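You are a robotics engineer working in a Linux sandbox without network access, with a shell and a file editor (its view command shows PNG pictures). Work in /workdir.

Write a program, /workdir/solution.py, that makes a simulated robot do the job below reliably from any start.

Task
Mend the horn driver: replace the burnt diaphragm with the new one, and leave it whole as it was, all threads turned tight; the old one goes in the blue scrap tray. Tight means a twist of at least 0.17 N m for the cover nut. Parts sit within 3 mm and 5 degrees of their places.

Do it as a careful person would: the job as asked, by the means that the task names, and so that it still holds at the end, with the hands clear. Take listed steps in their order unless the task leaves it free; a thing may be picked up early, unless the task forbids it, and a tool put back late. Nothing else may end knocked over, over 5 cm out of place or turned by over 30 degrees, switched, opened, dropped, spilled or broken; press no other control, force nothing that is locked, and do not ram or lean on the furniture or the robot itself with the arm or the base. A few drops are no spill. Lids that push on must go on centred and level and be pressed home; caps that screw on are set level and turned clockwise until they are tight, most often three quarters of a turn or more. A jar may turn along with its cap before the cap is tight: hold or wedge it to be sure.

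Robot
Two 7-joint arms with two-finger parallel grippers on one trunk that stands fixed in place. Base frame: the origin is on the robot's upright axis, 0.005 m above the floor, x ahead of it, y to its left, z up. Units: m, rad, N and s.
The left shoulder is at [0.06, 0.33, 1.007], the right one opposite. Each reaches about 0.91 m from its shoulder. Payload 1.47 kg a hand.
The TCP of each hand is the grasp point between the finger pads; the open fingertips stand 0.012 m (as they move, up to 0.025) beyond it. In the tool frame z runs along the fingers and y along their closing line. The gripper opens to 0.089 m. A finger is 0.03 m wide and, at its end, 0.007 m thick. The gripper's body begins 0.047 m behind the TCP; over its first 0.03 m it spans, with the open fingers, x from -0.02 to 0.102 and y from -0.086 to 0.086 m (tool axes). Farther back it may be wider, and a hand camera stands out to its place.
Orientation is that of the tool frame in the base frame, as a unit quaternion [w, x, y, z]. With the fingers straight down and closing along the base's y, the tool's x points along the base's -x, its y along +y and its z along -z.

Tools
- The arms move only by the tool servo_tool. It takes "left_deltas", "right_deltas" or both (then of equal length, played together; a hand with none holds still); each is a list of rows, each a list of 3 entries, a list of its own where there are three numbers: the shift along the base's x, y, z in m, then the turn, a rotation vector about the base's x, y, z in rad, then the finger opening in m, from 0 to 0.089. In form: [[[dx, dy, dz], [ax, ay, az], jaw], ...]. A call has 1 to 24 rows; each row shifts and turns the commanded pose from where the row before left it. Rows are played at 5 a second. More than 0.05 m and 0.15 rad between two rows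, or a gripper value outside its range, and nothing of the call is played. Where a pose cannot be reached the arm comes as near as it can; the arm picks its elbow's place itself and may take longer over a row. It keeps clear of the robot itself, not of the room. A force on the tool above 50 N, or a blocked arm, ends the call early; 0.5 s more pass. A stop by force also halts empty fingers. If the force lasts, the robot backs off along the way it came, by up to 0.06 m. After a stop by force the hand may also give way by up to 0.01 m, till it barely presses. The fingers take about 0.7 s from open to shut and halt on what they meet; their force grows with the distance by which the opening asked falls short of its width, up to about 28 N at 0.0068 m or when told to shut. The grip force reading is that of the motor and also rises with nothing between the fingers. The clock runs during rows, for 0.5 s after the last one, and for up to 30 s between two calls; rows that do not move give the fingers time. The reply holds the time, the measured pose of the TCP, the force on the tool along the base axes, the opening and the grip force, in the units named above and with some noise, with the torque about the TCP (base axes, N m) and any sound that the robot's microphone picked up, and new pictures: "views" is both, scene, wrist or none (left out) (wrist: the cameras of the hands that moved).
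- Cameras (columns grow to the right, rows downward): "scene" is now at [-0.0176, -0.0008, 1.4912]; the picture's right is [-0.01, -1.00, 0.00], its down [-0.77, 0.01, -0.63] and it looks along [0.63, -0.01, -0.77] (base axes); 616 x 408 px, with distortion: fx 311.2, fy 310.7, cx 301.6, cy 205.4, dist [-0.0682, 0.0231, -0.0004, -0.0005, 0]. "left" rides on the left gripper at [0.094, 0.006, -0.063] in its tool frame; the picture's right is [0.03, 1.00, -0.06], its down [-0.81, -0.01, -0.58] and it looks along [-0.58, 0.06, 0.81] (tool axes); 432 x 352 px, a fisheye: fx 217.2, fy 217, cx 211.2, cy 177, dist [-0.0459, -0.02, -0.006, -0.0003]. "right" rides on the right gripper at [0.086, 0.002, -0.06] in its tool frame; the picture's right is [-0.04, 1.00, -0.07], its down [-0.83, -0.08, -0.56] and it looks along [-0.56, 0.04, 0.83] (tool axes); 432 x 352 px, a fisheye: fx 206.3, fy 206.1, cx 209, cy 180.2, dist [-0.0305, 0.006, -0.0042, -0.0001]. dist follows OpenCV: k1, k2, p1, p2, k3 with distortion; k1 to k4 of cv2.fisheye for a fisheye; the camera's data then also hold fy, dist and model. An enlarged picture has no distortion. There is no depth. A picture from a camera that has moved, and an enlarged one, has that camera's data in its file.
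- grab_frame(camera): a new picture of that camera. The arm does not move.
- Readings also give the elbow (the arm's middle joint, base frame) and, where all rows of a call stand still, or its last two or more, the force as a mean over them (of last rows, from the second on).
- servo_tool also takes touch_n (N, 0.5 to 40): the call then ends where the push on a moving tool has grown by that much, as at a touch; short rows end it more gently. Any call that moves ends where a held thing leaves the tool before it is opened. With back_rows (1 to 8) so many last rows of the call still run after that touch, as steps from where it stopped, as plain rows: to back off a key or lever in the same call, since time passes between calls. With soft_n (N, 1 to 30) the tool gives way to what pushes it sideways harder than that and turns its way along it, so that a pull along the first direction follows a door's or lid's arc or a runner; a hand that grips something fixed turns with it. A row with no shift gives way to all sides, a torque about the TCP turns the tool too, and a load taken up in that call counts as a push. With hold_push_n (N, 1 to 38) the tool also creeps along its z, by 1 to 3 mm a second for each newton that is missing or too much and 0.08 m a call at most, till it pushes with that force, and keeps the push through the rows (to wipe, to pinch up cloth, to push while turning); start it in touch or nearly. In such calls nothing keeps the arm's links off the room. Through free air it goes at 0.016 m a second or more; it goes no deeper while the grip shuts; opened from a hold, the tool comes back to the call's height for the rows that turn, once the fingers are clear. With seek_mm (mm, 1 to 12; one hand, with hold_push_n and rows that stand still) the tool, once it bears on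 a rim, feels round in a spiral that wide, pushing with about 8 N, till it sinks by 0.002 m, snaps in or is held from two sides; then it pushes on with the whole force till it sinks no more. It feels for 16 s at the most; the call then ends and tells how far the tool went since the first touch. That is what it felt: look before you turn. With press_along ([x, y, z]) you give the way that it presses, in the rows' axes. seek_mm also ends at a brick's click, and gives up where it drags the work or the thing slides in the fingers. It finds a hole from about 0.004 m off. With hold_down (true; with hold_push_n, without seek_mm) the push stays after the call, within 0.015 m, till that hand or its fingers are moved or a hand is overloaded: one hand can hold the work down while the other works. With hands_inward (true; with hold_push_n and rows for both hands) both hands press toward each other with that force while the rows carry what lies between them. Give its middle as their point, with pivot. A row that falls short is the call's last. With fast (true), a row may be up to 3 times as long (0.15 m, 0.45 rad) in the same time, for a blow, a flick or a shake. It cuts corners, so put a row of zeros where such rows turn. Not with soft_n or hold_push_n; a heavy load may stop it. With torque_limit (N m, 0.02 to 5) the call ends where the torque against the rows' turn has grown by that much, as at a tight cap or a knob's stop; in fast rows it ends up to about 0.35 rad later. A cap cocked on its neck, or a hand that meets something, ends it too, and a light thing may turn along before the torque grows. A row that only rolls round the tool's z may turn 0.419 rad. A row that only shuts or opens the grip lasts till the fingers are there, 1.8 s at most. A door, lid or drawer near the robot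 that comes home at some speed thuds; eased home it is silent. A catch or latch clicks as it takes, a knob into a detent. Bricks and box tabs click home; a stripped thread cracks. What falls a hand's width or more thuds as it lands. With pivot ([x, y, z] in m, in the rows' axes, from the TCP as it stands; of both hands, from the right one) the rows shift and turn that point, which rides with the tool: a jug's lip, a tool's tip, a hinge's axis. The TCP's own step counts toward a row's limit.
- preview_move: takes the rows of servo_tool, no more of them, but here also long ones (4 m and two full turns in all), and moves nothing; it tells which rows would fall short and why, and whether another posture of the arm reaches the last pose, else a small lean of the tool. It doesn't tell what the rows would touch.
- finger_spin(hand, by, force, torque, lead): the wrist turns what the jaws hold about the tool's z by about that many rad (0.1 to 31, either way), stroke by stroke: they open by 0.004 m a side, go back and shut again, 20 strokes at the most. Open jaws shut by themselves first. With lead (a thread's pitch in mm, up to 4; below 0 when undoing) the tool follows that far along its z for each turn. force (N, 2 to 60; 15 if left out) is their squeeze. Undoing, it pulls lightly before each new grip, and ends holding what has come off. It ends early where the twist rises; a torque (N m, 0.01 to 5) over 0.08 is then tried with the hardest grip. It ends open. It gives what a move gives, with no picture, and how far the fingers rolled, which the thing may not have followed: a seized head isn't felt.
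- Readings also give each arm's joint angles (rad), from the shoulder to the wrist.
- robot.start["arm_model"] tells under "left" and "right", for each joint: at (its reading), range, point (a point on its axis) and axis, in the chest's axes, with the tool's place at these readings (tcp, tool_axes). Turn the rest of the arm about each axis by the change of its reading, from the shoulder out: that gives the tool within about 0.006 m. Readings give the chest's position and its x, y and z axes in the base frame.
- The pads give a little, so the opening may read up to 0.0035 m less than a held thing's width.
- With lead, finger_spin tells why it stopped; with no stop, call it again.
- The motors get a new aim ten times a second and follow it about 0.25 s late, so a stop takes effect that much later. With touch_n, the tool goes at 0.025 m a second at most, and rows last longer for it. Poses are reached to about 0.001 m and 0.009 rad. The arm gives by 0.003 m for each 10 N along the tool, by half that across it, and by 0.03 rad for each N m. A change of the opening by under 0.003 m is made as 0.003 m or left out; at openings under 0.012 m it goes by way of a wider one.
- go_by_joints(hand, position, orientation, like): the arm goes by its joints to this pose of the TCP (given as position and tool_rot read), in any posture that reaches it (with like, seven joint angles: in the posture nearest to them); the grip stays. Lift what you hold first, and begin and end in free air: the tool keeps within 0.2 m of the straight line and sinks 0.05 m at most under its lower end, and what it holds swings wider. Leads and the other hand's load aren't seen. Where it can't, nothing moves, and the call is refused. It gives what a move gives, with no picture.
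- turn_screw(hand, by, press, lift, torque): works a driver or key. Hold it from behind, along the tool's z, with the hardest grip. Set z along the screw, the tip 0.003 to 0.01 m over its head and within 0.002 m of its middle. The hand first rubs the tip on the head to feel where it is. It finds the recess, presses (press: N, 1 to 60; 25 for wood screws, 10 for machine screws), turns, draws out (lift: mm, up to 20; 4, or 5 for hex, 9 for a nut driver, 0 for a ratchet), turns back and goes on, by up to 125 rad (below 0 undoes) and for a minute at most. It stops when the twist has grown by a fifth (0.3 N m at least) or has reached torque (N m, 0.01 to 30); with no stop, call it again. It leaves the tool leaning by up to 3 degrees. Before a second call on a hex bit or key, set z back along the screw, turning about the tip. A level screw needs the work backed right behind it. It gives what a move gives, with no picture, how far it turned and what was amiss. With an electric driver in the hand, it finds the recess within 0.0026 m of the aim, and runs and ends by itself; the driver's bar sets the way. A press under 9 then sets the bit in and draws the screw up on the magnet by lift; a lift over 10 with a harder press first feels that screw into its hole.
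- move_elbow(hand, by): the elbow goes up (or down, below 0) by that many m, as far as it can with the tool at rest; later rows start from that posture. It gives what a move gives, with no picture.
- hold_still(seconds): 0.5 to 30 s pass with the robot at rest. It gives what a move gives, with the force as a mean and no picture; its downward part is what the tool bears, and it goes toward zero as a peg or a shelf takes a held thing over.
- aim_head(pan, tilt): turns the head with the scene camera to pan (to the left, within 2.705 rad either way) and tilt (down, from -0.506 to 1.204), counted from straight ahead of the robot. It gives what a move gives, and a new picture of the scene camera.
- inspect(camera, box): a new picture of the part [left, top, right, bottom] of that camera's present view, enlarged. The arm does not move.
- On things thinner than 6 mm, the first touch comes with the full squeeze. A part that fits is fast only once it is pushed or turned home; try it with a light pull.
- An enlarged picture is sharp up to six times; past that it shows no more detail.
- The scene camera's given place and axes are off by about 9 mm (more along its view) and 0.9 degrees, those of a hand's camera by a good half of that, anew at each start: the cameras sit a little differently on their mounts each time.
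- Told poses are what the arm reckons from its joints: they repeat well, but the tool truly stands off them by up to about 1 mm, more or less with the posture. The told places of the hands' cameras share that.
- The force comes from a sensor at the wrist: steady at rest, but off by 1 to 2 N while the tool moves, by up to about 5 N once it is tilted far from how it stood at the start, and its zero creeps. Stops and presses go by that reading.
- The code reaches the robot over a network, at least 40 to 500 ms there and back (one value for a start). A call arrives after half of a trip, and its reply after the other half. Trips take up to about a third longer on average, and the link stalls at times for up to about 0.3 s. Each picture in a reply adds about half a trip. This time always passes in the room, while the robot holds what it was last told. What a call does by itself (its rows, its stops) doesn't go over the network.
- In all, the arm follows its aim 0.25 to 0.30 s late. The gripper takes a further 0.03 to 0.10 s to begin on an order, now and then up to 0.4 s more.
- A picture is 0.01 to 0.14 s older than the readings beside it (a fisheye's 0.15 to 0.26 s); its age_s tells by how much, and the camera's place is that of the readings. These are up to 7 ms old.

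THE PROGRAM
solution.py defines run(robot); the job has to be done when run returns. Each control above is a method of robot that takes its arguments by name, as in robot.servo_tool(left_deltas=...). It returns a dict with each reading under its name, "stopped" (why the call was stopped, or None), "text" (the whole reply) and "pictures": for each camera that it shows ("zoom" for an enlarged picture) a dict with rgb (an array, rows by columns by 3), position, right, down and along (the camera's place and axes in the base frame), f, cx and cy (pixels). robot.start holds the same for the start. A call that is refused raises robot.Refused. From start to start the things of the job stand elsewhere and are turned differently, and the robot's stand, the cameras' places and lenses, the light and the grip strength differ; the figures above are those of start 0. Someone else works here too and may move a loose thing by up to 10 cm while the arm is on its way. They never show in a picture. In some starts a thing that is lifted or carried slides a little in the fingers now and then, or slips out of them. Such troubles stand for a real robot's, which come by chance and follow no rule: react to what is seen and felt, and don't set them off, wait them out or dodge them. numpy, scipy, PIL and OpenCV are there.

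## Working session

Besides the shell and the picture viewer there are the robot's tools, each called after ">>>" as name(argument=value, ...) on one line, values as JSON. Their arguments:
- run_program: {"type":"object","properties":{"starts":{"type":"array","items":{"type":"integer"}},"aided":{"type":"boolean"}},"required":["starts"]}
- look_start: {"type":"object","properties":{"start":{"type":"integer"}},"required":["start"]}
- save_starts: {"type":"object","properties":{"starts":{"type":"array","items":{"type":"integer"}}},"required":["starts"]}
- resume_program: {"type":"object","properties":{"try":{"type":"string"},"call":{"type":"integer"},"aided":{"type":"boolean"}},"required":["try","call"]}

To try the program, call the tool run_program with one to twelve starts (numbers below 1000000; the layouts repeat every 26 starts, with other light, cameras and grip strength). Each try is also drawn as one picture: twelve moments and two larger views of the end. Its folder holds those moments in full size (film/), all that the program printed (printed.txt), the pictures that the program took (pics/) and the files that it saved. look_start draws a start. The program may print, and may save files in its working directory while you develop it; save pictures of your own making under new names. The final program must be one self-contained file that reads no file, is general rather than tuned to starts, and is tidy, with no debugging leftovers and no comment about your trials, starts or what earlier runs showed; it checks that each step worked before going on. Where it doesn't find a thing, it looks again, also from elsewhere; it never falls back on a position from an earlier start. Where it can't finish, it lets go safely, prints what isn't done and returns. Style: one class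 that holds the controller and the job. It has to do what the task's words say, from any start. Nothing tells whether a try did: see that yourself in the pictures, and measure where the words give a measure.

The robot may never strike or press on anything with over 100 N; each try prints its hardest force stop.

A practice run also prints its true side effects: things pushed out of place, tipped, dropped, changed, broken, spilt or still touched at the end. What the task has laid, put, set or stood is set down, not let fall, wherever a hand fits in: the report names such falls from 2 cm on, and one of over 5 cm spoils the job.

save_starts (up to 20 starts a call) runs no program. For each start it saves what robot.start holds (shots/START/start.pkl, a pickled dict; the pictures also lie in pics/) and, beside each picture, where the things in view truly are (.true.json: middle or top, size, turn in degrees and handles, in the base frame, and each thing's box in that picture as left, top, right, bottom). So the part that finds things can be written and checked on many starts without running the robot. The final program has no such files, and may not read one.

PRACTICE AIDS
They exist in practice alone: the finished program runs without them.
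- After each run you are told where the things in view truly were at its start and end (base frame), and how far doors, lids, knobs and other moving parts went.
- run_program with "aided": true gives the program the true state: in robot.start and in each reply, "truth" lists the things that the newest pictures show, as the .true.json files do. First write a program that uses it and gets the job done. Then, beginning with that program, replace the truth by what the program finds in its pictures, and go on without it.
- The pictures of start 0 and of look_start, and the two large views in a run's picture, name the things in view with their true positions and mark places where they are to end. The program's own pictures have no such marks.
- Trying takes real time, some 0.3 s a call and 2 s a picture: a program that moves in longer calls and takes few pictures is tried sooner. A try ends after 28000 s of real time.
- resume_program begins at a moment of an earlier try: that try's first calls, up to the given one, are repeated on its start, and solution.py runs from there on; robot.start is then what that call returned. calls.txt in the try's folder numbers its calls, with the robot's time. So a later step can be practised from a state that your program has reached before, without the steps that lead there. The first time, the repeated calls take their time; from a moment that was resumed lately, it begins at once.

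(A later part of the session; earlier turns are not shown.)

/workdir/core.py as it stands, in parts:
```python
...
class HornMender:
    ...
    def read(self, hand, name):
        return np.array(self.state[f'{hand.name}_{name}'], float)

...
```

```bash
cd /workdir && sed -n 1100,1462p core.py; cat dev.py | head -80
```

```text
        self.settle(hand, goal + clear * UP)
        self.move(hand, goal + (first_touch + 0.003) * UP, guard=5)
        for aside in np.vstack([np.zeros(3), self.circle(0.001, 6), self.circle(0.002, 8)]):
            self.settle(hand, goal + hand.rotation.apply(aside) + (first_touch + 0.003) * UP)
            gap = self.touch_down(hand, goal[2], 5.0)
            if gap < home:
                return gap
            self.move(hand, np.r_[hand.position[:2], goal[2] + first_touch + 0.003])
        raise RuntimeError(f'the {part.name} does not go onto its seat')

    def hand_over(self, giver):
        """Turns a flat part over by passing it to the other hand, which takes it from its other face."""
        def sideways(hand, position=None, **how):
            self.move(hand, position, bank=-hand.side * np.pi / 2, pause=2, **how)

        part, taker = giver.holding, next(hand for hand in self.hands if hand is not giver)
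        lean, jaw = self.levelling(part.hold)[0], part.width * self.scale + 0.016
        self.travel(giver, MEETING + 0.05 * giver.side * LEFT, 0.0, lean, height=MEETING[2])
        self.check_level(giver, 0.15)
        sideways(giver, MEETING + self.bench * UP, yaw=giver.side * lean, lean=0.0)
        pose = self.held_pose(giver)
        pose = self.pose_of(2 * self.middle(part, pose) - pose[:3], self.frame(pose) * self.attitude(0.0))
        goal = pose[:3] + self.fingertip(part) * taker.side * LEFT
        try:
            self.unfold(taker, taker.shoulder + MEETING, 0.0)
            sideways(taker, goal + 0.12 * taker.side * LEFT, lean=1.4, jaw=jaw)
            sideways(taker, goal, guard=6)
            self.grasp(taker, part, -taker.side * np.pi / 2)
            giver.holding = None
            self.note_hold(taker, part, pose)
        finally:
            empty = giver if taker.holding else taker
            sideways(empty, jaw=jaw)
            sideways(empty, empty.position + 0.1 * empty.side * LEFT)
            self.rest(empty)
        return taker

    def slide_driver(self, pose):
        """Slides the driver along the bench by its throat, bearing most of its weight so that it cannot tip."""
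        hand = self.main
        self.check_driver(hand)
        way, turn = np.r_[pose[:2] - self.driver.pose[:2], 0], pose[3] - self.driver.pose[3]
        yaw = self.stance(hand, self.cover, partial(self.grip_point, self.cover), np.arctan2(way[0], -way[1]), 2)[1]
        self.reach_for(hand, self.cover, yaw)
        self.grasp(hand, self.cover)
        goal = self.read(hand, 'position') + way
        self.move(hand, hand.position + 0.005 * UP, step=0.001, pause=2)
        for _ in range(3):
            shortfall = (goal - self.read(hand, 'position')) * [1, 1, 0]
            self.move(hand, hand.position + shortfall, yaw=yaw + turn, guard=28, step=0.003, pause=2)
        self.move(hand, np.r_[self.read(hand, 'position')[:2], goal[2]], step=0.001, pause=2)
        self.set_driver(pose)
        self.release(hand)
        self.check_driver(hand)
        if np.linalg.norm(pose[:2] - self.driver.pose[:2]) > 0.006:
            raise RuntimeError('the driver did not slide all the way')

    # ------------------------------------------------------------------ threads

    def stroke_yaws(self, hand, nut, pose):
        """The two ends of the widest turn that the hand has room for on a nut."""
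        yaws = self.bearing(hand, pose) + np.linspace(-ROLL, ROLL, 13)
        tcp = pose[:3] + (self.fingertip(nut) + nut.grip) * UP
        depths = np.array([self.crowding(tcp, yaw, 0.0, nut.width, nut) for yaw in yaws])
        spans = [(first, last) for first in range(13) for last in range(first + 4, 13)]
        first, last = min(spans, key=lambda span: depths[span[0]:span[1] + 1].max() - 0.001 * (span[1] - span[0]))
        return yaws[first], yaws[last]

    def stroke(self, hand, yaw, level, pull=0.0, **options):
        """Shuts the fingers and turns them to a yaw, following the thread to a level."""
        path = self.line(hand, jaw=0.0) + self.line(hand, np.r_[hand.position[:2], level], yaw, jaw=0.0, turn=0.4175)
        path += [path[-1] + np.r_[pull * UP, 0, 0, 0, 0]] * (3 if pull else 1)
        return self.play(hand, path, **options)

    def regrip(self, hand, nut, yaw, position):
        """Opens the fingers and turns them back round the nut."""
        jaw = nut.width * self.scale + 0.01
        path = self.line(hand, jaw=jaw, lean=0.0) + self.line(hand, position, lean=0.0, jaw=jaw)
        count = int(abs(yaw - hand.yaw) / 0.4175) + 1
        path += [np.r_[position, heading, 0, 0, jaw] for heading in np.linspace(hand.yaw, yaw, count + 1)[1:]]
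        stopped = self.play(hand, path + path[-1:] * 2)
        if stopped:
            raise RuntimeError(stopped)

    def unscrew(self, hand, nut):
        """Undoes a nut stroke by stroke, till a light pull lifts it."""
        first, last = self.stroke_yaws(hand, nut, nut.pose)
        self.reach_for(hand, nut, first)
        position, foot = hand.position.copy(), hand.position[2] - nut.pose[2]
        highest = position[2] - nut.proud + (STUD_TOP - NUT_SEAT - 0.002) * self.scale
        for _ in range(int(75 / (last - first))):
            idle = self.read(hand, 'contact_force')[2]
            position[2] = min(position[2] + LEAD * (last - first), highest)
            stopped = self.stroke(hand, last, position[2], pull=0.0025)
            nut.pose[2] = position[2] - foot
            nut.proud = nut.pose[2] - self.seat_pose(nut)[2]
            if abs(self.read(hand, 'width') - nut.width * self.scale) > 0.004:
                raise RuntimeError(f'the fingers missed {nut.name}')
            if not stopped and idle - self.read(hand, 'contact_force')[2] < 2.4:
                self.move(hand, hand.position + 0.0025 * UP, pause=2)
                level = self.read(hand, 'position')[2]
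                if idle - self.read(hand, 'contact_force')[2] < 4.0 and level > hand.position[2] - 0.003:
                    nut.pose[2] = level - foot
                    return
            self.regrip(hand, nut, first, position)
        raise RuntimeError(f'{nut.name} does not come off')

    def screw_down(self, hand, nut):
        """Runs the nut in the fingers down its stud till the twist rises, and tightens it."""
        last, first = self.stroke_yaws(hand, nut, self.seat_pose(nut))
        lowest = self.seat_pose(nut)[2] + nut.grip + self.fingertip(nut)
        position = hand.position.copy()
        for _ in range(int(75 / (first - last))):
            position[2] = max(position[2] - LEAD * (first - last), lowest)
            stopped = self.stroke(hand, last, position[2], torque_limit=0.12)
            self.regrip(hand, nut, first, position)
            nut.proud = position[2] - lowest
            if stopped and self.tighten(hand):
                return
            if stopped:
                self.regrip(hand, nut, first, position)
        raise RuntimeError(f'{nut.name} does not get tight')

    def tighten(self, hand):
        """Turns on in small steps, over more than one flat of the nut; tells whether the twist got high enough."""
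        idle, twists = self.read(hand, 'moment')[2], [0.0]
        self.move(hand, jaw=0.0, pause=2)
        for _ in range(32):
            self.move(hand, yaw=hand.yaw - 0.04)
            twists.append(self.read(hand, 'moment')[2] - idle)
            if np.mean(twists[-2:]) >= TIGHT_AIM:
                break
        return np.convolve(twists, [0.5, 0.5]).max() >= TIGHT

    # ------------------------------------------------------------------ the job

    def measure_driver(self):
        """Finds the driver, its size and, by touching its throat, the height of the work."""
        self.survey_driver()
        hand = self.main = min(self.hands, key=lambda hand: self.overreach(hand, self.driver.pose[:3]))
        rough, marks = self.cover.pose[:3].copy(), [self.cover] + self.nuts
        middles, upward = self.calibrate(hand, marks, 0.03)
        tops = middles + [(self.height(mark) - mark.waist) * UP for mark in marks]
        centre = tops[1:, :2].mean(0)
        studs = np.mean((tops[1:, :2] - centre) @ [1, 1j] / (np.array(STUDS) @ [1, 1j]))
        level = tops[0, 2] + np.interp(0, *FINGERTIP)
        self.travel(hand, centre, hand.yaw, jaw=0.0, height=level + 0.03 - self.bench)
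        if not self.play(hand, self.line(hand, hand.position - 0.055 * UP, step=0.0024), touch_n=3.0):
            raise RuntimeError('the throat was not felt')
        self.move(hand, hand.position + 0.004 * UP, pause=2)
        felt = hand.position[2] - 0.004
        felt += self.touch_down(hand, felt) - level
        hand.fix[:3] += felt * upward
        hand.calibrated, self.scale = True, abs(studs)
        self.bench = tops[0, 2] + felt - POST_TOP * self.scale - self.height(self.cover)
        for nut, top in zip(self.nuts, tops[1:]):
            nut.proud = top[2] + felt - self.height(nut) - self.bench - NUT_SEAT * self.scale
        self.set_driver(np.r_[centre, self.bench, np.angle(studs), 0, 0])
        self.head.fix[:3] += self.axes(self.head.lens) @ (self.cover.pose[:3] - rough)

    def bring_driver_near(self):
        """Pulls the driver toward the robot if the hand cannot stand upright over every nut."""
        poses = self.around(self.driver.pose, 0.1, 0.002)
        shifts = poses[:, :3] - self.driver.pose[:3]
        short = np.max([self.overreach(self.main, nut.pose[:3] + 0.055 * UP + shifts) for nut in self.nuts], axis=0)
        if short[len(short) // 2] < 0.002:
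            return
        room = np.minimum(self.mapped(self.map.room, poses), self.outside_tray(poses))
        crowded = np.maximum(self.radius(self.driver) + 0.01 - room, 0)
        goal = poses[np.argmin(np.linalg.norm(shifts, axis=1) + 50 * np.maximum(short + 0.004, 0) + 5 * crowded)]
        if np.linalg.norm(goal[:2] - self.new.pose[:2]) < self.radius(self.driver) + self.radius(self.new) + 0.02:
            self.pick(self.main, self.new)
            self.put_down(self.main)
        if self.home is None:
            self.home = self.driver.pose
        self.slide_driver(goal)

    def put_driver_back(self):
        for _ in range(2):
            if self.home is not None and (np.abs(self.home - self.driver.pose)[[0, 1, 3]] > [0.002, 0.002, 0.04]).any():
                self.slide_driver(self.home)

    def lay_ready(self, part, hand=None):
        """Gets a part to lie flat and face up on the bench, where a hand (else the main one) can take it upright."""
        hand = hand or self.main
        for _ in range(6):
            if part.lost:
                self.search(part)
            flat = not self.tilt(part.pose) and not part.flipped
            if (flat and part.pose[2] == self.bench and self.overreach(hand, part.pose[:3] + 0.05 * UP) < 0
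                    and self.grip_stance(hand, part, upright=True)[0] < 0.08):
                return
            if part.mounted:
                self.check_driver(self.main)
            taker = min(self.hands, key=lambda one: self.grip_stance(one, part)[0] + 0.07 * (one is not self.main))
            self.prepare_hand(taker, part)
            self.pick(taker, part)
            self.put_down(self.hand_over(taker) if part.flipped else taker, [hand])
            if flat:
                self.sight(taker, part)
                return
            part.lost = True
        raise RuntimeError(f'the {part.name} does not lie flat')

    def prepare_hand(self, hand, part):
        """Calibrates a hand's camera, before its first use, on a loose part."""
        if not hand.calibrated:
            part.lost = True
            (middle,), upward = self.calibrate(hand, [part], 0.004, self.radius(part))
            error = middle - self.middle(part, part.pose)
            hand.fix[:3] -= error[2] * upward
            part.pose[:2] += error[:2]
            part.lost, hand.calibrated = False, True

    def tray_stance(self, hand):
        """The stance for a hand in the tray, with the fingers opening along its length if they can."""
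        bearing = self.bearing(hand, self.tray.pose)
        yaw = bearing + self.wrap(self.tray.pose[3] + np.pi / 2 * self.tray.size.argmin() - bearing, np.pi)
        tcp_for = partial(self.setting_point, self.old, self.tray.pose[:3] + TRAY_FLOOR * UP)
        return self.stance(hand, self.old, tcp_for, yaw, leans=np.arange(0, 0.55, 0.05))

    def lay_in_tray(self, hand):
        """Sets the held part on the tray's floor, or just over it where open fingers would jam between the walls."""
        part = hand.holding
        self.sight_tray(hand)
        _, yaw, lean = self.tray_stance(hand)
        floor = self.tray.pose[:3] + TRAY_FLOOR * UP
        goal = self.setting_point(part, floor, yaw, lean)
        self.travel(hand, goal, yaw, lean)
        self.move(hand, goal + 0.03 * UP, guard=5)
        self.move(hand, goal + 0.01 * UP, guard=5, step=0.002)
        if self.crowding(goal, yaw, lean, part.width * self.scale + 0.009, part) < 0.003:
            self.touch_down(hand, goal[2], 2.5)
        self.release(hand)
        part.pose[[2, 4, 5]] = floor[2], 0, 0
        self.sight(hand, part)
        self.sight_tray(hand)

    def scrap(self):
        """Takes the burnt diaphragm to the tray, by way of the other hand if that reaches it better."""
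        part = self.old
        if not part.mounted:
            self.search(part)
            self.survey_bench()
            if self.outside_tray(part.pose) < -0.02 and self.tilt(part.pose) < 0.1:
                return
        hand = min(self.hands, key=lambda hand: self.tray_stance(hand)[0] + 0.09 * (hand is not self.main))
        if hand is self.main and part.mounted:
            self.check_driver(hand)
        else:
            self.lay_ready(part, hand)
            self.prepare_hand(hand, part)
        self.pick(hand, part, upright=True)
        self.lay_in_tray(hand)
        if self.outside_tray(part.pose) > -0.02:
            raise RuntimeError('the burnt diaphragm is not in the tray')

    def check_scrapped(self):
        self.survey_bench()
        floor = self.tray.pose + np.r_[TRAY_FLOOR * UP, 0, 0, 0]
        picture = self.zoom(self.head, floor[:3], 0.08)
        if self.spot([picture], self.old, self.around(floor, 0.03, 0.002), slack=0.002) is None:
            self.old.lost = True
            self.scrap()

    def mount(self, part, first_touch):
        """Puts a part on its seat, where it may first touch that far over it, and checks that it sits."""
        hand = self.main
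        self.lay_ready(part)
        self.check_driver(hand)
        self.pick(hand, part, upright=True)
        self.lower_onto_seat(hand, part, first_touch * self.scale, 0.0016)
        self.release(hand)
        self.check_seated(hand, part)

    def check_seated(self, hand, part):
        seat = self.seat_pose(part)
        picture = self.zoom(hand, seat[:3], self.radius(part) + 0.01)
        pose = self.spot([picture], part, self.around(seat, 0.01, 0.001), (0, 1, 4, 5))
        if pose is not None and self.tilt(pose) < 0.05:
            part.mounted, part.proud = True, 0.0
            self.check_driver(hand)
            if np.linalg.norm(pose[:2] - part.pose[:2]) < 0.0025:
                return
        part.pose, part.mounted, part.lost = seat, False, True
        raise RuntimeError(f'the {part.name} does not sit right')

    def fasten(self, nut):
        """Puts a nut on its stud and turns it tight."""
        hand = self.main
        if nut.mounted:
            self.check_driver(hand)
            self.reach_for(hand, nut, self.stroke_yaws(hand, nut, self.seat_pose(nut))[1])
        else:
            self.lay_ready(nut)
            self.check_driver(hand)
            self.pick(hand, nut, upright=True)
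            stud = (STUD_TOP - NUT_SEAT) * self.scale
            nut.proud = self.lower_onto_seat(hand, nut, stud, stud - 0.0035)
            nut.mounted, hand.holding = True, None
        self.screw_down(hand, nut)
        self.release(hand)
        seat = self.seat_pose(nut)
        picture = self.zoom(hand, seat[:3], self.radius(nut) + 0.012)
        pose = self.spot([picture], nut, self.around(seat, 0.003, 0.001, np.arange(0, 0.012, 0.002)), (0, 1, 2))
        if pose is None:
            nut.mounted, nut.lost = False, True
            raise RuntimeError(f'{nut.name} is not on its stud')
        nut.pose, nut.proud = pose, pose[2] - seat[2]
        if nut.proud > 0.002:
            self.lay_ready(nut)
            raise RuntimeError(f'{nut.name} jammed clear of the cover')

    def make_safe(self):
        """Sets down what is held, opens the fingers and takes the hands away."""
        for hand in self.hands:
            if hand.holding:
                self.play(hand, self.line(hand, hand.position + 0.02 * UP, step=0.004), touch_n=18)
                self.check_hold(hand)
                hand.holding.lost = True
                self.put_down(hand)
            elif not hand.resting:
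                self.release(hand)
            self.rest(hand)

    def attempt(self, name, step, tries=8):
        for attempt in range(tries):
            try:
                if attempt:
                    self.make_safe()
                step()
                return True
            except (RuntimeError, self.robot.Refused) as setback:
                print(f'{name}: {setback}')
        return False

    def plan(self):
        return [
            *[(f'move the {hand.name} arm aside', partial(self.fold, hand)) for hand in self.hands[::-1]],
            ('find the driver', self.measure_driver),
            ('find the tray and the new diaphragm', self.survey_bench),
            ('bring the driver within reach', self.bring_driver_near),
            *[(f'take off {part.name}', partial(self.lay_ready, part))
              for part in [*self.nuts, self.cover, self.ring]],
            ('scrap the burnt diaphragm', self.scrap),
            ('fit the new diaphragm', partial(self.mount, self.new, 0.003)),
            ('fit the spacer ring', partial(self.mount, self.ring, 0.004)),
            ('fit the cover', partial(self.mount, self.cover, STUD_TOP - POST_TOP)),
            *[(f'tighten {nut.name}', partial(self.fasten, nut)) for nut in self.nuts],
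            ('put the driver back in its place', self.put_driver_back),
            ('see that the burnt diaphragm is still in the tray', self.check_scrapped),
        ]

    def run(self):
        steps = self.plan()
        while steps and self.attempt(*steps[0]):
            steps.pop(0)
        self.attempt('clear the hands', self.make_safe, 3)
        print('Not done: ' + ', '.join(name for name, _ in steps) if steps else 'The horn driver is mended.')


def run(robot):
    HornMender(robot).run()


import sys, pickle, traceback, time
np.set_printoptions(precision=4, suppress=True, linewidth=200)
STOP_AFTER = None; RESUME = None
class Dev(HornMender):
    def __init__(s, robot):
        s.ncall = 0; s.nfit = 0; s.depth = 0; s.truth = robot.start.get('truth') or []
        super().__init__(robot)
    def log(s, *a): print('%4d %6.1f' % (s.ncall, s.state.get('clock', 0)), ' ' * s.depth, *a)
    def call(s, tool, **k):
        o = super().call(tool, **k); s.ncall += 1
        if o.get('truth'): s.truth = o['truth']
        if tool == 'servo_tool':
            h = 'left' if 'left_deltas' in k else 'right'
            s.log('.', h[0], len(k[h + '_deltas']), {a: b for a, b in k.items() if 'deltas' not in a}, o[h + '_position'], 'F', o[h + '_contact_force'], 'M', o[h + '_moment'], 'w', o[h + '_width'], o[h + '_gripper_force'], 'q', o[h + '_joint angles'], (o['stopped'] or '')[:150 if 'torque_limit' in k else 70])
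            extra = [l for l in o['text'].split('\n') if l and not l.startswith(('stops so far', 'left', 'right', 'chest', 'head', 'clock', 'stopped'))]
            extra += [v for a, v in o.items() if 'out of reach' in a]
            if extra: s.log('NOTE', extra)
        return o
    def fit(s, pictures, tubes, poses, free=(0, 1), slack=0.0007):
        pose, score = super().fit(pictures, tubes, poses, free, slack); s.nfit += 1
        who = [f.name for f in traceback.extract_stack()[:-1] if f.name not in ('spot', 'wrapped', '<lambda>')][-1]
        part = next((p.name for p in s.parts if p.tubes is tubes), 'magnet')
        key = {'nut': 'cover nut', 'cov': 'throat cover', 'spa': 'ring', 'bur': 'burnt', 'new': 'new dia', 'mag': 'magnet'}[part[:3]]
        T = [t for t in s.truth if key in t['name'] and 'centre' in t]; err = ''
        if T:
            t = min(T, key=lambda t: np.linalg.norm(pose[:2] - t['centre'][:2]))
            err = 'err %s tilt %s' % (((pose[:3] - np.r_[t['centre'][:2], t['foot_top_z'][0]]) * 1000).round(1), t['tilt'])
        s.log('fit#%d' % s.nfit, who, part, free, pose, 'score %.2f' % score, err)
        pics = [{k: v for k, v in p.items() if k not in ('raw', 'tints')} for p in pictures]
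        for p in pics: p['rgb'] = cv2.imencode('.png', p['rgb'])[1]
        white = (s.tints(pictures[-1]['rgb']) - pictures[-1]['tints'])[0, 0]
        pickle.dump(dict(pics=pics, tubes=tubes, pose=pose, guess=poses.mean(0), scale=s.scale, score=score, who=who, part=part, free=free, truth=s.truth, white=white, call=s.ncall), open('f%03d.pkl' % s.nfit, 'wb'))
        return pose, score
    def plan(s):
        steps = super().plan()
        while RESUME and not steps[0][0].startswith(RESUME[1]): steps.pop(0)
        return steps
    def attempt(s, name, step, tries=8):
        s.log('=====', name)
        st = {k: v for k, v in s.__dict__.items() if k != 'robot'}
        pickle.dump(st, open('s%04d.pkl' % s.ncall, 'wb'))
        if STOP_AFTER and name.startswith(STOP_AFTER): return False
        return super().attempt(name, step, tries)
def _wrap(name):
    f = getattr(Dev, name)
    def wrapped(s, *a, **k):
        show = lambda v: getattr(v, 'name', None) or (np.round(v, 4) if isinstance(v, (float, np.ndarray)) else '' if isinstance(v, (dict, list)) else v)
        s.log('>', name, *map(show, a)); s.depth += 1
        try: r = f(s, *a, **k)
        except Exception as e:
            if not getattr(e, 'told', 0): s.log('SETBACK', name, repr(e)); e.told = 1
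            raise
        finally: s.depth -= 1
        if r is not None and not isinstance(r, dict): s.log('<', name, str(r).replace('\n', ' ').replace('np.float64', ''))
        return r
    setattr(Dev, name, wrapped)
for _n in 'touch_down reach_for lower_onto_bench spot_tray calibrate check_driver examine search sight_held pick hand_over put_down lower_onto_seat slide_driver lay_in_tray stroke_yaws tighten make_safe'.split(): _wrap(_n)
def run(robot):
    out = sys.stdout; sys.stdout = open('log.txt', 'w', buffering=1)
    try:
        if RESUME:
            s = object.__new__(Dev); s.__dict__.update(pickle.load(open('/workdir/runs/' + RESUME[0], 'rb'))); s.robot = robot; s.state.update(robot.start); s.ncall = s.nfit = 0
            for p in s.parts:
                q = s.new_part(p.name, {'nut': NUT, 'cov': COVER, 'spa': RING}.get(p.name[:3], DIAPHRAGM), width=p.width); p.tubes = q.tubes; p.waist = q.waist
                p.flipped = False; p.tried = []; p.bias = 0.0; p.faces = {'spa': RING_FACES, 'new': DIAPHRAGM_FACES}.get(p.name[:3], []); p.__dict__.setdefault('hold', q.hold); p.__dict__.setdefault('offset', q.offset)
                if p.colour == 'brass': p.colour = 'brass or glare'
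            exec(RESUME[2]); s.run()
        else: Dev(robot).run()
    except Exception: traceback.print_exc(file=sys.stdout)
    sys.stdout = out
    L = open('log.txt').read().split('\n')
    print('\n'.join([' '.join(l.replace('RuntimeError', '').replace('SETBACK', '').split())[:90] for l in L if 'SETBACK' in l or 'NOTE' in l][:12] + [l[:120] for l in L[-2:]]))
```

```bash
cd /workdir && cp core.py solution.py && python3 -m pyflakes solution.py 2>&1 | head; python3 -c "import ast;ast.parse(open('solution.py').read())" && grep -n "open(\|pickle\|import os" solution.py
```

```text
python3.13: No module named pyflakes
```

>>> run_program(starts=[25,85,86,87,88,89,90,91,92,93,94,95])

```text
start 25: the program ran to its end; ended at 1024 s after 445 calls; force stops 0; side effects: none; picture: runs/053_start25/film.png
truly, at the start (base frame, m): horn driver magnet middle [0.599, -0.028, 0.798], turned -118.0 degrees; new diaphragm middle [0.688, -0.142, 0.767], turned 23.0 degrees; throat cover middle [0.599, -0.028, 0.831], turned -118.0 degrees; cover nut middle [0.644, -0.052, 0.834], turned -2.0 degrees; cover nut middle [0.597, 0.023, 0.833], turned -118.0 degrees; cover nut middle [0.556, -0.055, 0.833], turned -118.0 degrees; blue scrap tray top [0.568, -0.258, 0.764], turned 61.0 degrees; blue scrap tray middle [0.568, -0.258, 0.772], turned 61.0 degrees; brown capacitor middle [0.711, -0.28, 0.775], turned -105.0 degrees; steel dish middle [0.794, 0.115, 0.777], turned -159.0 degrees; green capacitor middle [0.73, -0.336, 0.771], turned -142.0 degrees
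truly, at the end (base frame, m): horn driver magnet middle [0.599, -0.028, 0.798], turned -118.0 degrees; new diaphragm middle [0.599, -0.027, 0.811], turned 23.0 degrees; throat cover middle [0.599, -0.027, 0.831], turned -118.0 degrees; cover nut middle [0.644, -0.052, 0.833], turned 82.0 degrees; cover nut middle [0.597, 0.023, 0.833], turned -94.0 degrees; cover nut middle [0.555, -0.055, 0.833], turned -107.0 degrees; burnt diaphragm middle [0.567, -0.258, 0.771], turned -119.0 degrees; blue scrap tray top [0.568, -0.258, 0.764], turned 61.0 degrees
truly, parts that move: supply volts knob turns from -135 (shut) to 135 (open) degrees: -135 at the start, -135 to -135 on the way, -135 at the end; supply power switch turns from -11 (shut) to 11 (open) degrees: -11 at the start, -11 to -11 on the way, -11 at the end
take off nut 3: the nut 3 slipped out of the fingers
The horn driver is mended.

start 85: the program ran to its end; ended at 827 s after 402 calls; force stops 0; side effects: none; picture: runs/053_start85/film.png
truly, at the start (base frame, m): horn driver magnet middle [0.673, 0.178, 0.791], turned -140.0 degrees; new diaphragm middle [0.614, -0.096, 0.759], turned -84.0 degrees; throat cover middle [0.673, 0.178, 0.825], turned -140.0 degrees; cover nut middle [0.707, 0.138, 0.827], turned -110.0 degrees; cover nut middle [0.691, 0.227, 0.826], turned -140.0 degrees; cover nut middle [0.622, 0.169, 0.827], turned 167.0 degrees; blue scrap tray top [0.747, 0.019, 0.756], turned 108.0 degrees; blue scrap tray middle [0.747, 0.019, 0.763], turned 108.0 degrees
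truly, at the end (base frame, m): horn driver magnet middle [0.673, 0.178, 0.791], turned -141.0 degrees; new diaphragm middle [0.673, 0.179, 0.804], turned -111.0 degrees; spacer ring middle [0.673, 0.179, 0.809], turned -141.0 degrees; throat cover middle [0.672, 0.179, 0.825], turned -141.0 degrees; cover nut middle [0.706, 0.138, 0.826], turned -88.0 degrees; cover nut middle [0.691, 0.227, 0.826], turned 88.0 degrees; cover nut middle [0.621, 0.169, 0.826], turned 94.0 degrees; burnt diaphragm middle [0.746, 0.019, 0.763], turned -88.0 degrees; blue scrap tray top [0.747, 0.019, 0.756], turned 108.0 degrees
truly, parts that move: supply volts knob turns from -135 (shut) to 135 (open) degrees: -135 at the start, -135 to -135 on the way, -135 at the end; supply power switch turns from -11 (shut) to 11 (open) degrees: -11 at the start, -11 to -11 on the way, -11 at the end
The horn driver is mended.

start 86: the program ran to its end; ended at 1138 s after 458 calls; force stops 0; side effects: none; picture: runs/053_start86/film.png
truly, at the start (base frame, m): horn driver magnet middle [0.694, 0.128, 0.8], turned -36.0 degrees; new diaphragm middle [0.621, -0.083, 0.768], turned -44.0 degrees; throat cover middle [0.694, 0.128, 0.834], turned -36.0 degrees; cover nut middle [0.724, 0.171, 0.836], turned 66.0 degrees; cover nut middle [0.642, 0.134, 0.836], turned -36.0 degrees; cover nut middle [0.716, 0.081, 0.836], turned 57.0 degrees; blue scrap tray top [0.74, -0.114, 0.765], turned -89.0 degrees; blue scrap tray middle [0.74, -0.114, 0.772], turned -89.0 degrees
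truly, at the end (base frame, m): horn driver magnet middle [0.694, 0.128, 0.8], turned -36.0 degrees; new diaphragm middle [0.694, 0.127, 0.813], turned -51.0 degrees; throat cover middle [0.694, 0.128, 0.834], turned -35.0 degrees; cover nut middle [0.724, 0.171, 0.836], turned -131.0 degrees; cover nut middle [0.642, 0.133, 0.836], turned 26.0 degrees; cover nut middle [0.716, 0.08, 0.836], turned 127.0 degrees; burnt diaphragm middle [0.739, -0.112, 0.772], turned 150.0 degrees; blue scrap tray top [0.74, -0.114, 0.765], turned -89.0 degrees
truly, parts that move: supply volts knob turns from -135 (shut) to 135 (open) degrees: -135 at the start, -135 to -135 on the way, -135 at the end; supply power switch turns from -11 (shut) to 11 (open) degrees: -11 at the start, -11 to -11 on the way, -11 at the end; test fan turns from 0 (shut) to 360 (open) degrees: -0 at the start, -0 to -0 on the way, -0 at the end
The horn driver is mended.

start 87: the program ran to its end; ended at 965 s after 428 calls; force stops 0; side effects: none; picture: runs/053_start87/film.png
truly, at the start (base frame, m): horn driver magnet middle [0.675, 0.228, 0.804], turned -49.0 degrees; new diaphragm middle [0.621, 0.011, 0.773], turned 100.0 degrees; throat cover middle [0.674, 0.228, 0.837], turned -49.0 degrees; cover nut middle [0.713, 0.262, 0.839], turned -170.0 degrees; cover nut middle [0.626, 0.244, 0.839], turned -141.0 degrees; cover nut middle [0.685, 0.177, 0.84], turned -55.0 degrees; blue scrap tray top [0.672, -0.151, 0.77], turned -87.0 degrees
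truly, at the end (base frame, m): horn driver magnet middle [0.674, 0.228, 0.804], turned -49.0 degrees; new diaphragm middle [0.674, 0.227, 0.817], turned 115.0 degrees; spacer ring middle [0.675, 0.227, 0.821], turned -64.0 degrees; throat cover middle [0.674, 0.227, 0.837], turned -49.0 degrees; cover nut middle [0.713, 0.261, 0.839], turned -146.0 degrees; cover nut middle [0.625, 0.245, 0.839], turned -61.0 degrees; cover nut middle [0.684, 0.177, 0.839], turned 73.0 degrees; burnt diaphragm middle [0.668, -0.151, 0.777], turned -102.0 degrees; blue scrap tray top [0.672, -0.151, 0.77], turned -87.0 degrees; black motorbike key middle [0.556, -0.782, 0.769], turned -161.0 degrees
truly, parts that move: supply volts knob turns from -135 (shut) to 135 (open) degrees: -135 at the start, -135 to -135 on the way, -135 at the end; supply power switch turns from -11 (shut) to 11 (open) degrees: -11 at the start, -11 to -11 on the way, -11 at the end
The horn driver is mended.

start 88: the program ran to its end; ended at 1340 s after 553 calls; force stops 0; side effects: none; picture: runs/053_start88/film.png
truly, at the start (base frame, m): horn driver magnet middle [0.711, 0.058, 0.792], turned -96.0 degrees; new diaphragm middle [0.627, -0.153, 0.761], turned -9.0 degrees; throat cover middle [0.711, 0.058, 0.826], turned -96.0 degrees; cover nut middle [0.763, 0.052, 0.828], turned -4.0 degrees; cover nut middle [0.69, 0.105, 0.828], turned -35.0 degrees; cover nut middle [0.68, 0.016, 0.827], turned -96.0 degrees; blue scrap tray top [0.59, -0.293, 0.757], turned -66.0 degrees; blue scrap tray middle [0.59, -0.293, 0.764], turned -66.0 degrees; brown capacitor middle [0.722, -0.284, 0.769], turned -111.0 degrees; green capacitor middle [0.712, -0.351, 0.763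], turned -48.0 degrees
truly, at the end (base frame, m): horn driver magnet middle [0.711, 0.059, 0.792], turned -90.0 degrees; new diaphragm middle [0.712, 0.059, 0.805], turned 20.0 degrees; throat cover middle [0.711, 0.058, 0.826], turned -91.0 degrees; cover nut middle [0.763, 0.058, 0.827], turned -144.0 degrees; cover nut middle [0.686, 0.104, 0.827], turned -157.0 degrees; cover nut middle [0.685, 0.014, 0.827], turned 39.0 degrees; burnt diaphragm middle [0.59, -0.292, 0.764], turned 142.0 degrees; blue scrap tray top [0.59, -0.293, 0.757], turned -66.0 degrees
truly, parts that move: supply power switch turns from -11 (shut) to 11 (open) degrees: -11 at the start, -11 to -11 on the way, -11 at the end; supply volts knob turns from -135 (shut) to 135 (open) degrees: -135 at the start, -135 to -135 on the way, -135 at the end
fit the cover: the cover is not where it was
The horn driver is mended.

start 89: the program ran to its end; ended at 889 s after 414 calls; force stops 0; side effects: none; picture: runs/053_start89/film.png
truly, at the start (base frame, m): horn driver magnet middle [0.628, 0.26, 0.803], turned -41.0 degrees; new diaphragm middle [0.73, -0.055, 0.771], turned 40.0 degrees; throat cover middle [0.628, 0.26, 0.838], turned -41.0 degrees; cover nut middle [0.663, 0.3, 0.839], turned -41.0 degrees; cover nut middle [0.576, 0.27, 0.839], turned 45.0 degrees; cover nut middle [0.645, 0.21, 0.841], turned 59.0 degrees; blue scrap tray top [0.626, -0.09, 0.768], turned 19.0 degrees; blue scrap tray middle [0.626, -0.09, 0.774], turned 19.0 degrees
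truly, at the end (base frame, m): horn driver magnet middle [0.627, 0.26, 0.803], turned -42.0 degrees; new diaphragm middle [0.628, 0.26, 0.816], turned 109.0 degrees; spacer ring middle [0.628, 0.26, 0.821], turned -41.0 degrees; throat cover middle [0.627, 0.259, 0.838], turned -42.0 degrees; cover nut middle [0.663, 0.3, 0.839], turned -128.0 degrees; cover nut middle [0.576, 0.271, 0.839], turned 167.0 degrees; cover nut middle [0.644, 0.21, 0.839], turned 70.0 degrees; burnt diaphragm middle [0.628, -0.091, 0.775], turned -161.0 degrees; blue scrap tray top [0.626, -0.09, 0.768], turned 19.0 degrees
truly, parts that move: supply power switch turns from -11 (shut) to 11 (open) degrees: -11 at the start, -11 to -11 on the way, -11 at the end; supply volts knob turns from -135 (shut) to 135 (open) degrees: -135 at the start, -135 to -135 on the way, -135 at the end
The horn driver is mended.

start 90: the program ran to its end; ended at 1445 s after 618 calls; force stops 0; side effects: none; picture: runs/053_start90/film.png
truly, at the start (base frame, m): horn driver magnet middle [0.602, 0.329, 0.806], turned -124.0 degrees; new diaphragm middle [0.633, 0.128, 0.774], turned -37.0 degrees; throat cover middle [0.602, 0.33, 0.84], turned -124.0 degrees; cover nut middle [0.645, 0.3, 0.841], turned -124.0 degrees; cover nut middle [0.606, 0.382, 0.841], turned -124.0 degrees; cover nut middle [0.555, 0.306, 0.842], turned 30.0 degrees; blue scrap tray top [0.743, 0.032, 0.771], turned 136.0 degrees; blue scrap tray middle [0.743, 0.032, 0.778], turned 136.0 degrees
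truly, at the end (base frame, m): horn driver magnet middle [0.601, 0.329, 0.806], turned -125.0 degrees; new diaphragm middle [0.601, 0.33, 0.819], turned -50.0 degrees; spacer ring middle [0.601, 0.329, 0.824], turned -108.0 degrees; throat cover middle [0.601, 0.329, 0.84], turned -125.0 degrees; cover nut middle [0.644, 0.299, 0.841], turned 75.0 degrees; cover nut middle [0.605, 0.381, 0.841], turned -118.0 degrees; cover nut middle [0.554, 0.307, 0.841], turned 72.0 degrees; burnt diaphragm middle [0.737, 0.032, 0.778], turned -76.0 degrees; blue scrap tray top [0.743, 0.032, 0.771], turned 136.0 degrees
truly, parts that move: supply volts knob turns from -135 (shut) to 135 (open) degrees: -135 at the start, -135 to -135 on the way, -135 at the end; supply power switch turns from -11 (shut) to 11 (open) degrees: -11 at the start, -11 to -11 on the way, -11 at the end
take off spacer ring: the spacer ring slipped out of the fingers
tighten nut 3: the nut 3 slipped out of the fingers
tighten nut 3: nothing was felt under the hand
tighten nut 3: the nut 3 slipped out of the fingers
tighten nut 3: the nut 3 was not found
tighten nut 3: the nut 3 slipped out of the fingers
The horn driver is mended.

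start 91: the program ran to its end; ended at 1063 s after 487 calls; force stops 0; side effects: none; picture: runs/053_start91/film.png
truly, at the start (base frame, m): horn driver magnet middle [0.621, 0.188, 0.802], turned -77.0 degrees; new diaphragm middle [0.628, 0.0, 0.771], turned 158.0 degrees; throat cover middle [0.621, 0.188, 0.835], turned -77.0 degrees; cover nut middle [0.671, 0.199, 0.836], turned -77.0 degrees; cover nut middle [0.587, 0.225, 0.836], turned -77.0 degrees; cover nut middle [0.606, 0.14, 0.836], turned -77.0 degrees; blue scrap tray top [0.68, -0.163, 0.768], turned -96.0 degrees; blue scrap tray middle [0.68, -0.163, 0.775], turned -96.0 degrees; black capacitor middle [0.773, -0.148, 0.778], turned -133.0 degrees; brown capacitor middle [0.827, -0.054, 0.781], turned -58.0 degrees; insulating tape middle [0.8, 0.036, 0.773], turned -54.0 degrees
truly, at the end (base frame, m): horn driver magnet middle [0.62, 0.189, 0.802], turned -78.0 degrees; new diaphragm middle [0.62, 0.188, 0.814], turned 80.0 degrees; throat cover middle [0.619, 0.188, 0.835], turned -77.0 degrees; cover nut middle [0.669, 0.199, 0.836], turned 1.0 degrees; cover nut middle [0.586, 0.226, 0.836], turned -8.0 degrees; cover nut middle [0.605, 0.14, 0.836], turned -37.0 degrees; burnt diaphragm middle [0.68, -0.162, 0.775], turned 156.0 degrees; blue scrap tray top [0.68, -0.163, 0.768], turned -96.0 degrees; black motorbike key middle [0.577, -0.792, 0.768], turned -157.0 degrees
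truly, parts that move: supply volts knob turns from -135 (shut) to 135 (open) degrees: -135 at the start, -135 to -135 on the way, -135 at the end; supply power switch turns from -11 (shut) to 11 (open) degrees: -11 at the start, -11 to -11 on the way, -11 at the end; red iron switch turns from -11 (shut) to 11 (open) degrees: -11 at the start, -11 to -11 on the way, -11 at the end
The horn driver is mended.

start 92: the program ran to its end; ended at 1152 s after 531 calls; force stops 0; side effects: none; picture: runs/053_start92/film.png
truly, at the start (base frame, m): horn driver magnet middle [0.735, 0.185, 0.79], turned -94.0 degrees; new diaphragm middle [0.747, -0.025, 0.758], turned -174.0 degrees; throat cover middle [0.734, 0.185, 0.824], turned -94.0 degrees; cover nut middle [0.787, 0.181, 0.826], turned 31.0 degrees; cover nut middle [0.712, 0.232, 0.825], turned -94.0 degrees; cover nut middle [0.705, 0.142, 0.827], turned -145.0 degrees; blue scrap tray top [0.686, -0.128, 0.755], turned -101.0 degrees; blue scrap tray middle [0.686, -0.128, 0.763], turned -101.0 degrees; brown capacitor middle [0.797, -0.092, 0.766], turned -111.0 degrees; black capacitor middle [0.793, -0.194, 0.764], turned -62.0 degrees; spirit bottle cap middle [0.847, 0.442, 0.881], turned -152.0 degrees
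truly, at the end (base frame, m): horn driver magnet middle [0.735, 0.185, 0.79], turned -95.0 degrees; new diaphragm middle [0.735, 0.185, 0.803], turned -158.0 degrees; spacer ring middle [0.736, 0.184, 0.808], turned 132.0 degrees; throat cover middle [0.734, 0.185, 0.824], turned -95.0 degrees; cover nut middle [0.787, 0.181, 0.825], turned 106.0 degrees; cover nut middle [0.713, 0.233, 0.825], turned 30.0 degrees; cover nut middle [0.705, 0.142, 0.825], turned 152.0 degrees; burnt diaphragm middle [0.681, -0.125, 0.762], turned -116.0 degrees; blue scrap tray top [0.686, -0.128, 0.755], turned -101.0 degrees
truly, parts that move: supply power switch turns from -11 (shut) to 11 (open) degrees: -11 at the start, -11 to -11 on the way, -11 at the end; supply volts knob turns from -135 (shut) to 135 (open) degrees: -135 at the start, -135 to -135 on the way, -135 at the end
fit the spacer ring: the spacer ring is not where it was
fit the spacer ring: the spacer ring has slid up between the fingers
The horn driver is mended.

start 93: the program ran to its end; ended at 1194 s after 497 calls; force stops 0; side effects: none; picture: runs/053_start93/film.png
truly, at the start (base frame, m): horn driver magnet middle [0.627, 0.257, 0.798], turned -45.0 degrees; new diaphragm middle [0.792, 0.1, 0.767], turned 81.0 degrees; throat cover middle [0.626, 0.256, 0.832], turned -45.0 degrees; cover nut middle [0.663, 0.293, 0.835], turned -163.0 degrees; cover nut middle [0.577, 0.27, 0.833], turned -45.0 degrees; cover nut middle [0.64, 0.207, 0.834], turned 111.0 degrees; blue scrap tray top [0.738, -0.014, 0.764], turned -66.0 degrees
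truly, at the end (base frame, m): horn driver magnet middle [0.626, 0.258, 0.798], turned -45.0 degrees; new diaphragm middle [0.626, 0.257, 0.811], turned 93.0 degrees; spacer ring middle [0.627, 0.258, 0.816], turned -125.0 degrees; throat cover middle [0.626, 0.258, 0.832], turned -45.0 degrees; cover nut middle [0.662, 0.294, 0.833], turned -171.0 degrees; cover nut middle [0.576, 0.271, 0.833], turned -155.0 degrees; cover nut middle [0.64, 0.208, 0.833], turned 104.0 degrees; burnt diaphragm middle [0.737, -0.014, 0.771], turned -88.0 degrees; blue scrap tray top [0.738, -0.014, 0.764], turned -66.0 degrees
truly, parts that move: supply volts knob turns from -135 (shut) to 135 (open) degrees: -135 at the start, -135 to -135 on the way, -135 at the end; supply power switch turns from -11 (shut) to 11 (open) degrees: -11 at the start, -11 to -11 on the way, -11 at the end
fit the spacer ring: the spacer ring is not where it was
The horn driver is mended.

start 94: the program ran to its end; ended at 1035 s after 425 calls; force stops 0; side effects: none; picture: runs/053_start94/film.png
truly, at the start (base frame, m): horn driver magnet middle [0.647, -0.058, 0.797], turned -119.0 degrees; new diaphragm middle [0.535, -0.273, 0.765], turned -154.0 degrees; throat cover middle [0.647, -0.058, 0.83], turned -119.0 degrees; cover nut middle [0.692, -0.084, 0.832], turned -119.0 degrees; cover nut middle [0.646, -0.007, 0.832], turned 29.0 degrees; cover nut middle [0.602, -0.085, 0.832], turned -119.0 degrees; blue scrap tray top [0.59, -0.36, 0.762], turned -117.0 degrees; blue scrap tray middle [0.59, -0.36, 0.769], turned -117.0 degrees; brown capacitor middle [0.695, -0.356, 0.774], turned -58.0 degrees; smoked glass fuse middle [0.684, -0.449, 0.761],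 turned -106.0 degrees; black capacitor middle [0.713, -0.406, 0.771], turned -95.0 degrees; green capacitor middle [0.758, -0.381, 0.768], turned -143.0 degrees; green nine-volt battery middle [0.76, -0.438, 0.783], turned -143.0 degrees; blue nine-volt battery middle [0.741, -0.536, 0.783], turned -84.0 degrees; red iron switch middle [0.695, -0.626, 0.786], turned to -11.0 degrees (shut -11.0, open 11.0)
truly, at the end (base frame, m): horn driver magnet middle [0.647, -0.058, 0.797], turned -119.0 degrees; new diaphragm middle [0.647, -0.058, 0.81], turned 180.0 degrees; throat cover middle [0.647, -0.058, 0.83], turned -120.0 degrees; cover nut middle [0.692, -0.084, 0.832], turned -49.0 degrees; cover nut middle [0.646, -0.007, 0.832], turned 94.0 degrees; cover nut middle [0.602, -0.085, 0.832], turned -164.0 degrees; burnt diaphragm middle [0.592, -0.358, 0.769], turned -117.0 degrees; blue scrap tray top [0.59, -0.36, 0.762], turned -117.0 degrees; blue scrap tray middle [0.59, -0.36, 0.769], turned -117.0 degrees; red iron switch middle [0.695, -0.626, 0.786], turned to -11.0 degrees (shut -11.0, open 11.0)
truly, parts that move: red iron switch turns from -11 (shut) to 11 (open) degrees: -11 at the start, -11 to -11 on the way, -11 at the end; supply volts knob turns from -135 (shut) to 135 (open) degrees: -135 at the start, -135 to -135 on the way, -135 at the end; supply power switch turns from -11 (shut) to 11 (open) degrees: -11 at the start, -11 to -11 on the way, -11 at the end
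The horn driver is mended.

start 95: the program ran to its end; ended at 1294 s after 545 calls; force stops 0; side effects: none; picture: runs/053_start95/film.png
truly, at the start (base frame, m): horn driver magnet middle [0.641, 0.199, 0.794], turned -139.0 degrees; new diaphragm middle [0.671, -0.132, 0.762], turned -82.0 degrees; throat cover middle [0.641, 0.199, 0.828], turned -139.0 degrees; cover nut middle [0.676, 0.159, 0.83], turned 11.0 degrees; cover nut middle [0.658, 0.248, 0.829], turned -139.0 degrees; cover nut middle [0.59, 0.189, 0.83], turned -70.0 degrees; blue scrap tray top [0.697, 0.005, 0.759], turned 52.0 degrees; blue scrap tray middle [0.697, 0.005, 0.766], turned 52.0 degrees
truly, at the end (base frame, m): horn driver magnet middle [0.641, 0.2, 0.794], turned -139.0 degrees; new diaphragm middle [0.642, 0.199, 0.807], turned 139.0 degrees; spacer ring middle [0.642, 0.2, 0.812], turned -139.0 degrees; throat cover middle [0.642, 0.2, 0.828], turned -140.0 degrees; cover nut middle [0.675, 0.16, 0.829], turned 75.0 degrees; cover nut middle [0.659, 0.249, 0.829], turned 24.0 degrees; cover nut middle [0.59, 0.19, 0.829], turned 26.0 degrees; burnt diaphragm middle [0.698, 0.007, 0.766], turned -128.0 degrees; blue scrap tray top [0.697, 0.005, 0.759], turned 52.0 degrees
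truly, parts that move: supply power switch turns from -11 (shut) to 11 (open) degrees: -11 at the start, -11 to -11 on the way, -11 at the end; supply volts knob turns from -135 (shut) to 135 (open) degrees: -135 at the start, -135 to -135 on the way, -135 at the end
take off nut 3: the nut 3 slipped out of the fingers
The horn driver is mended.
```

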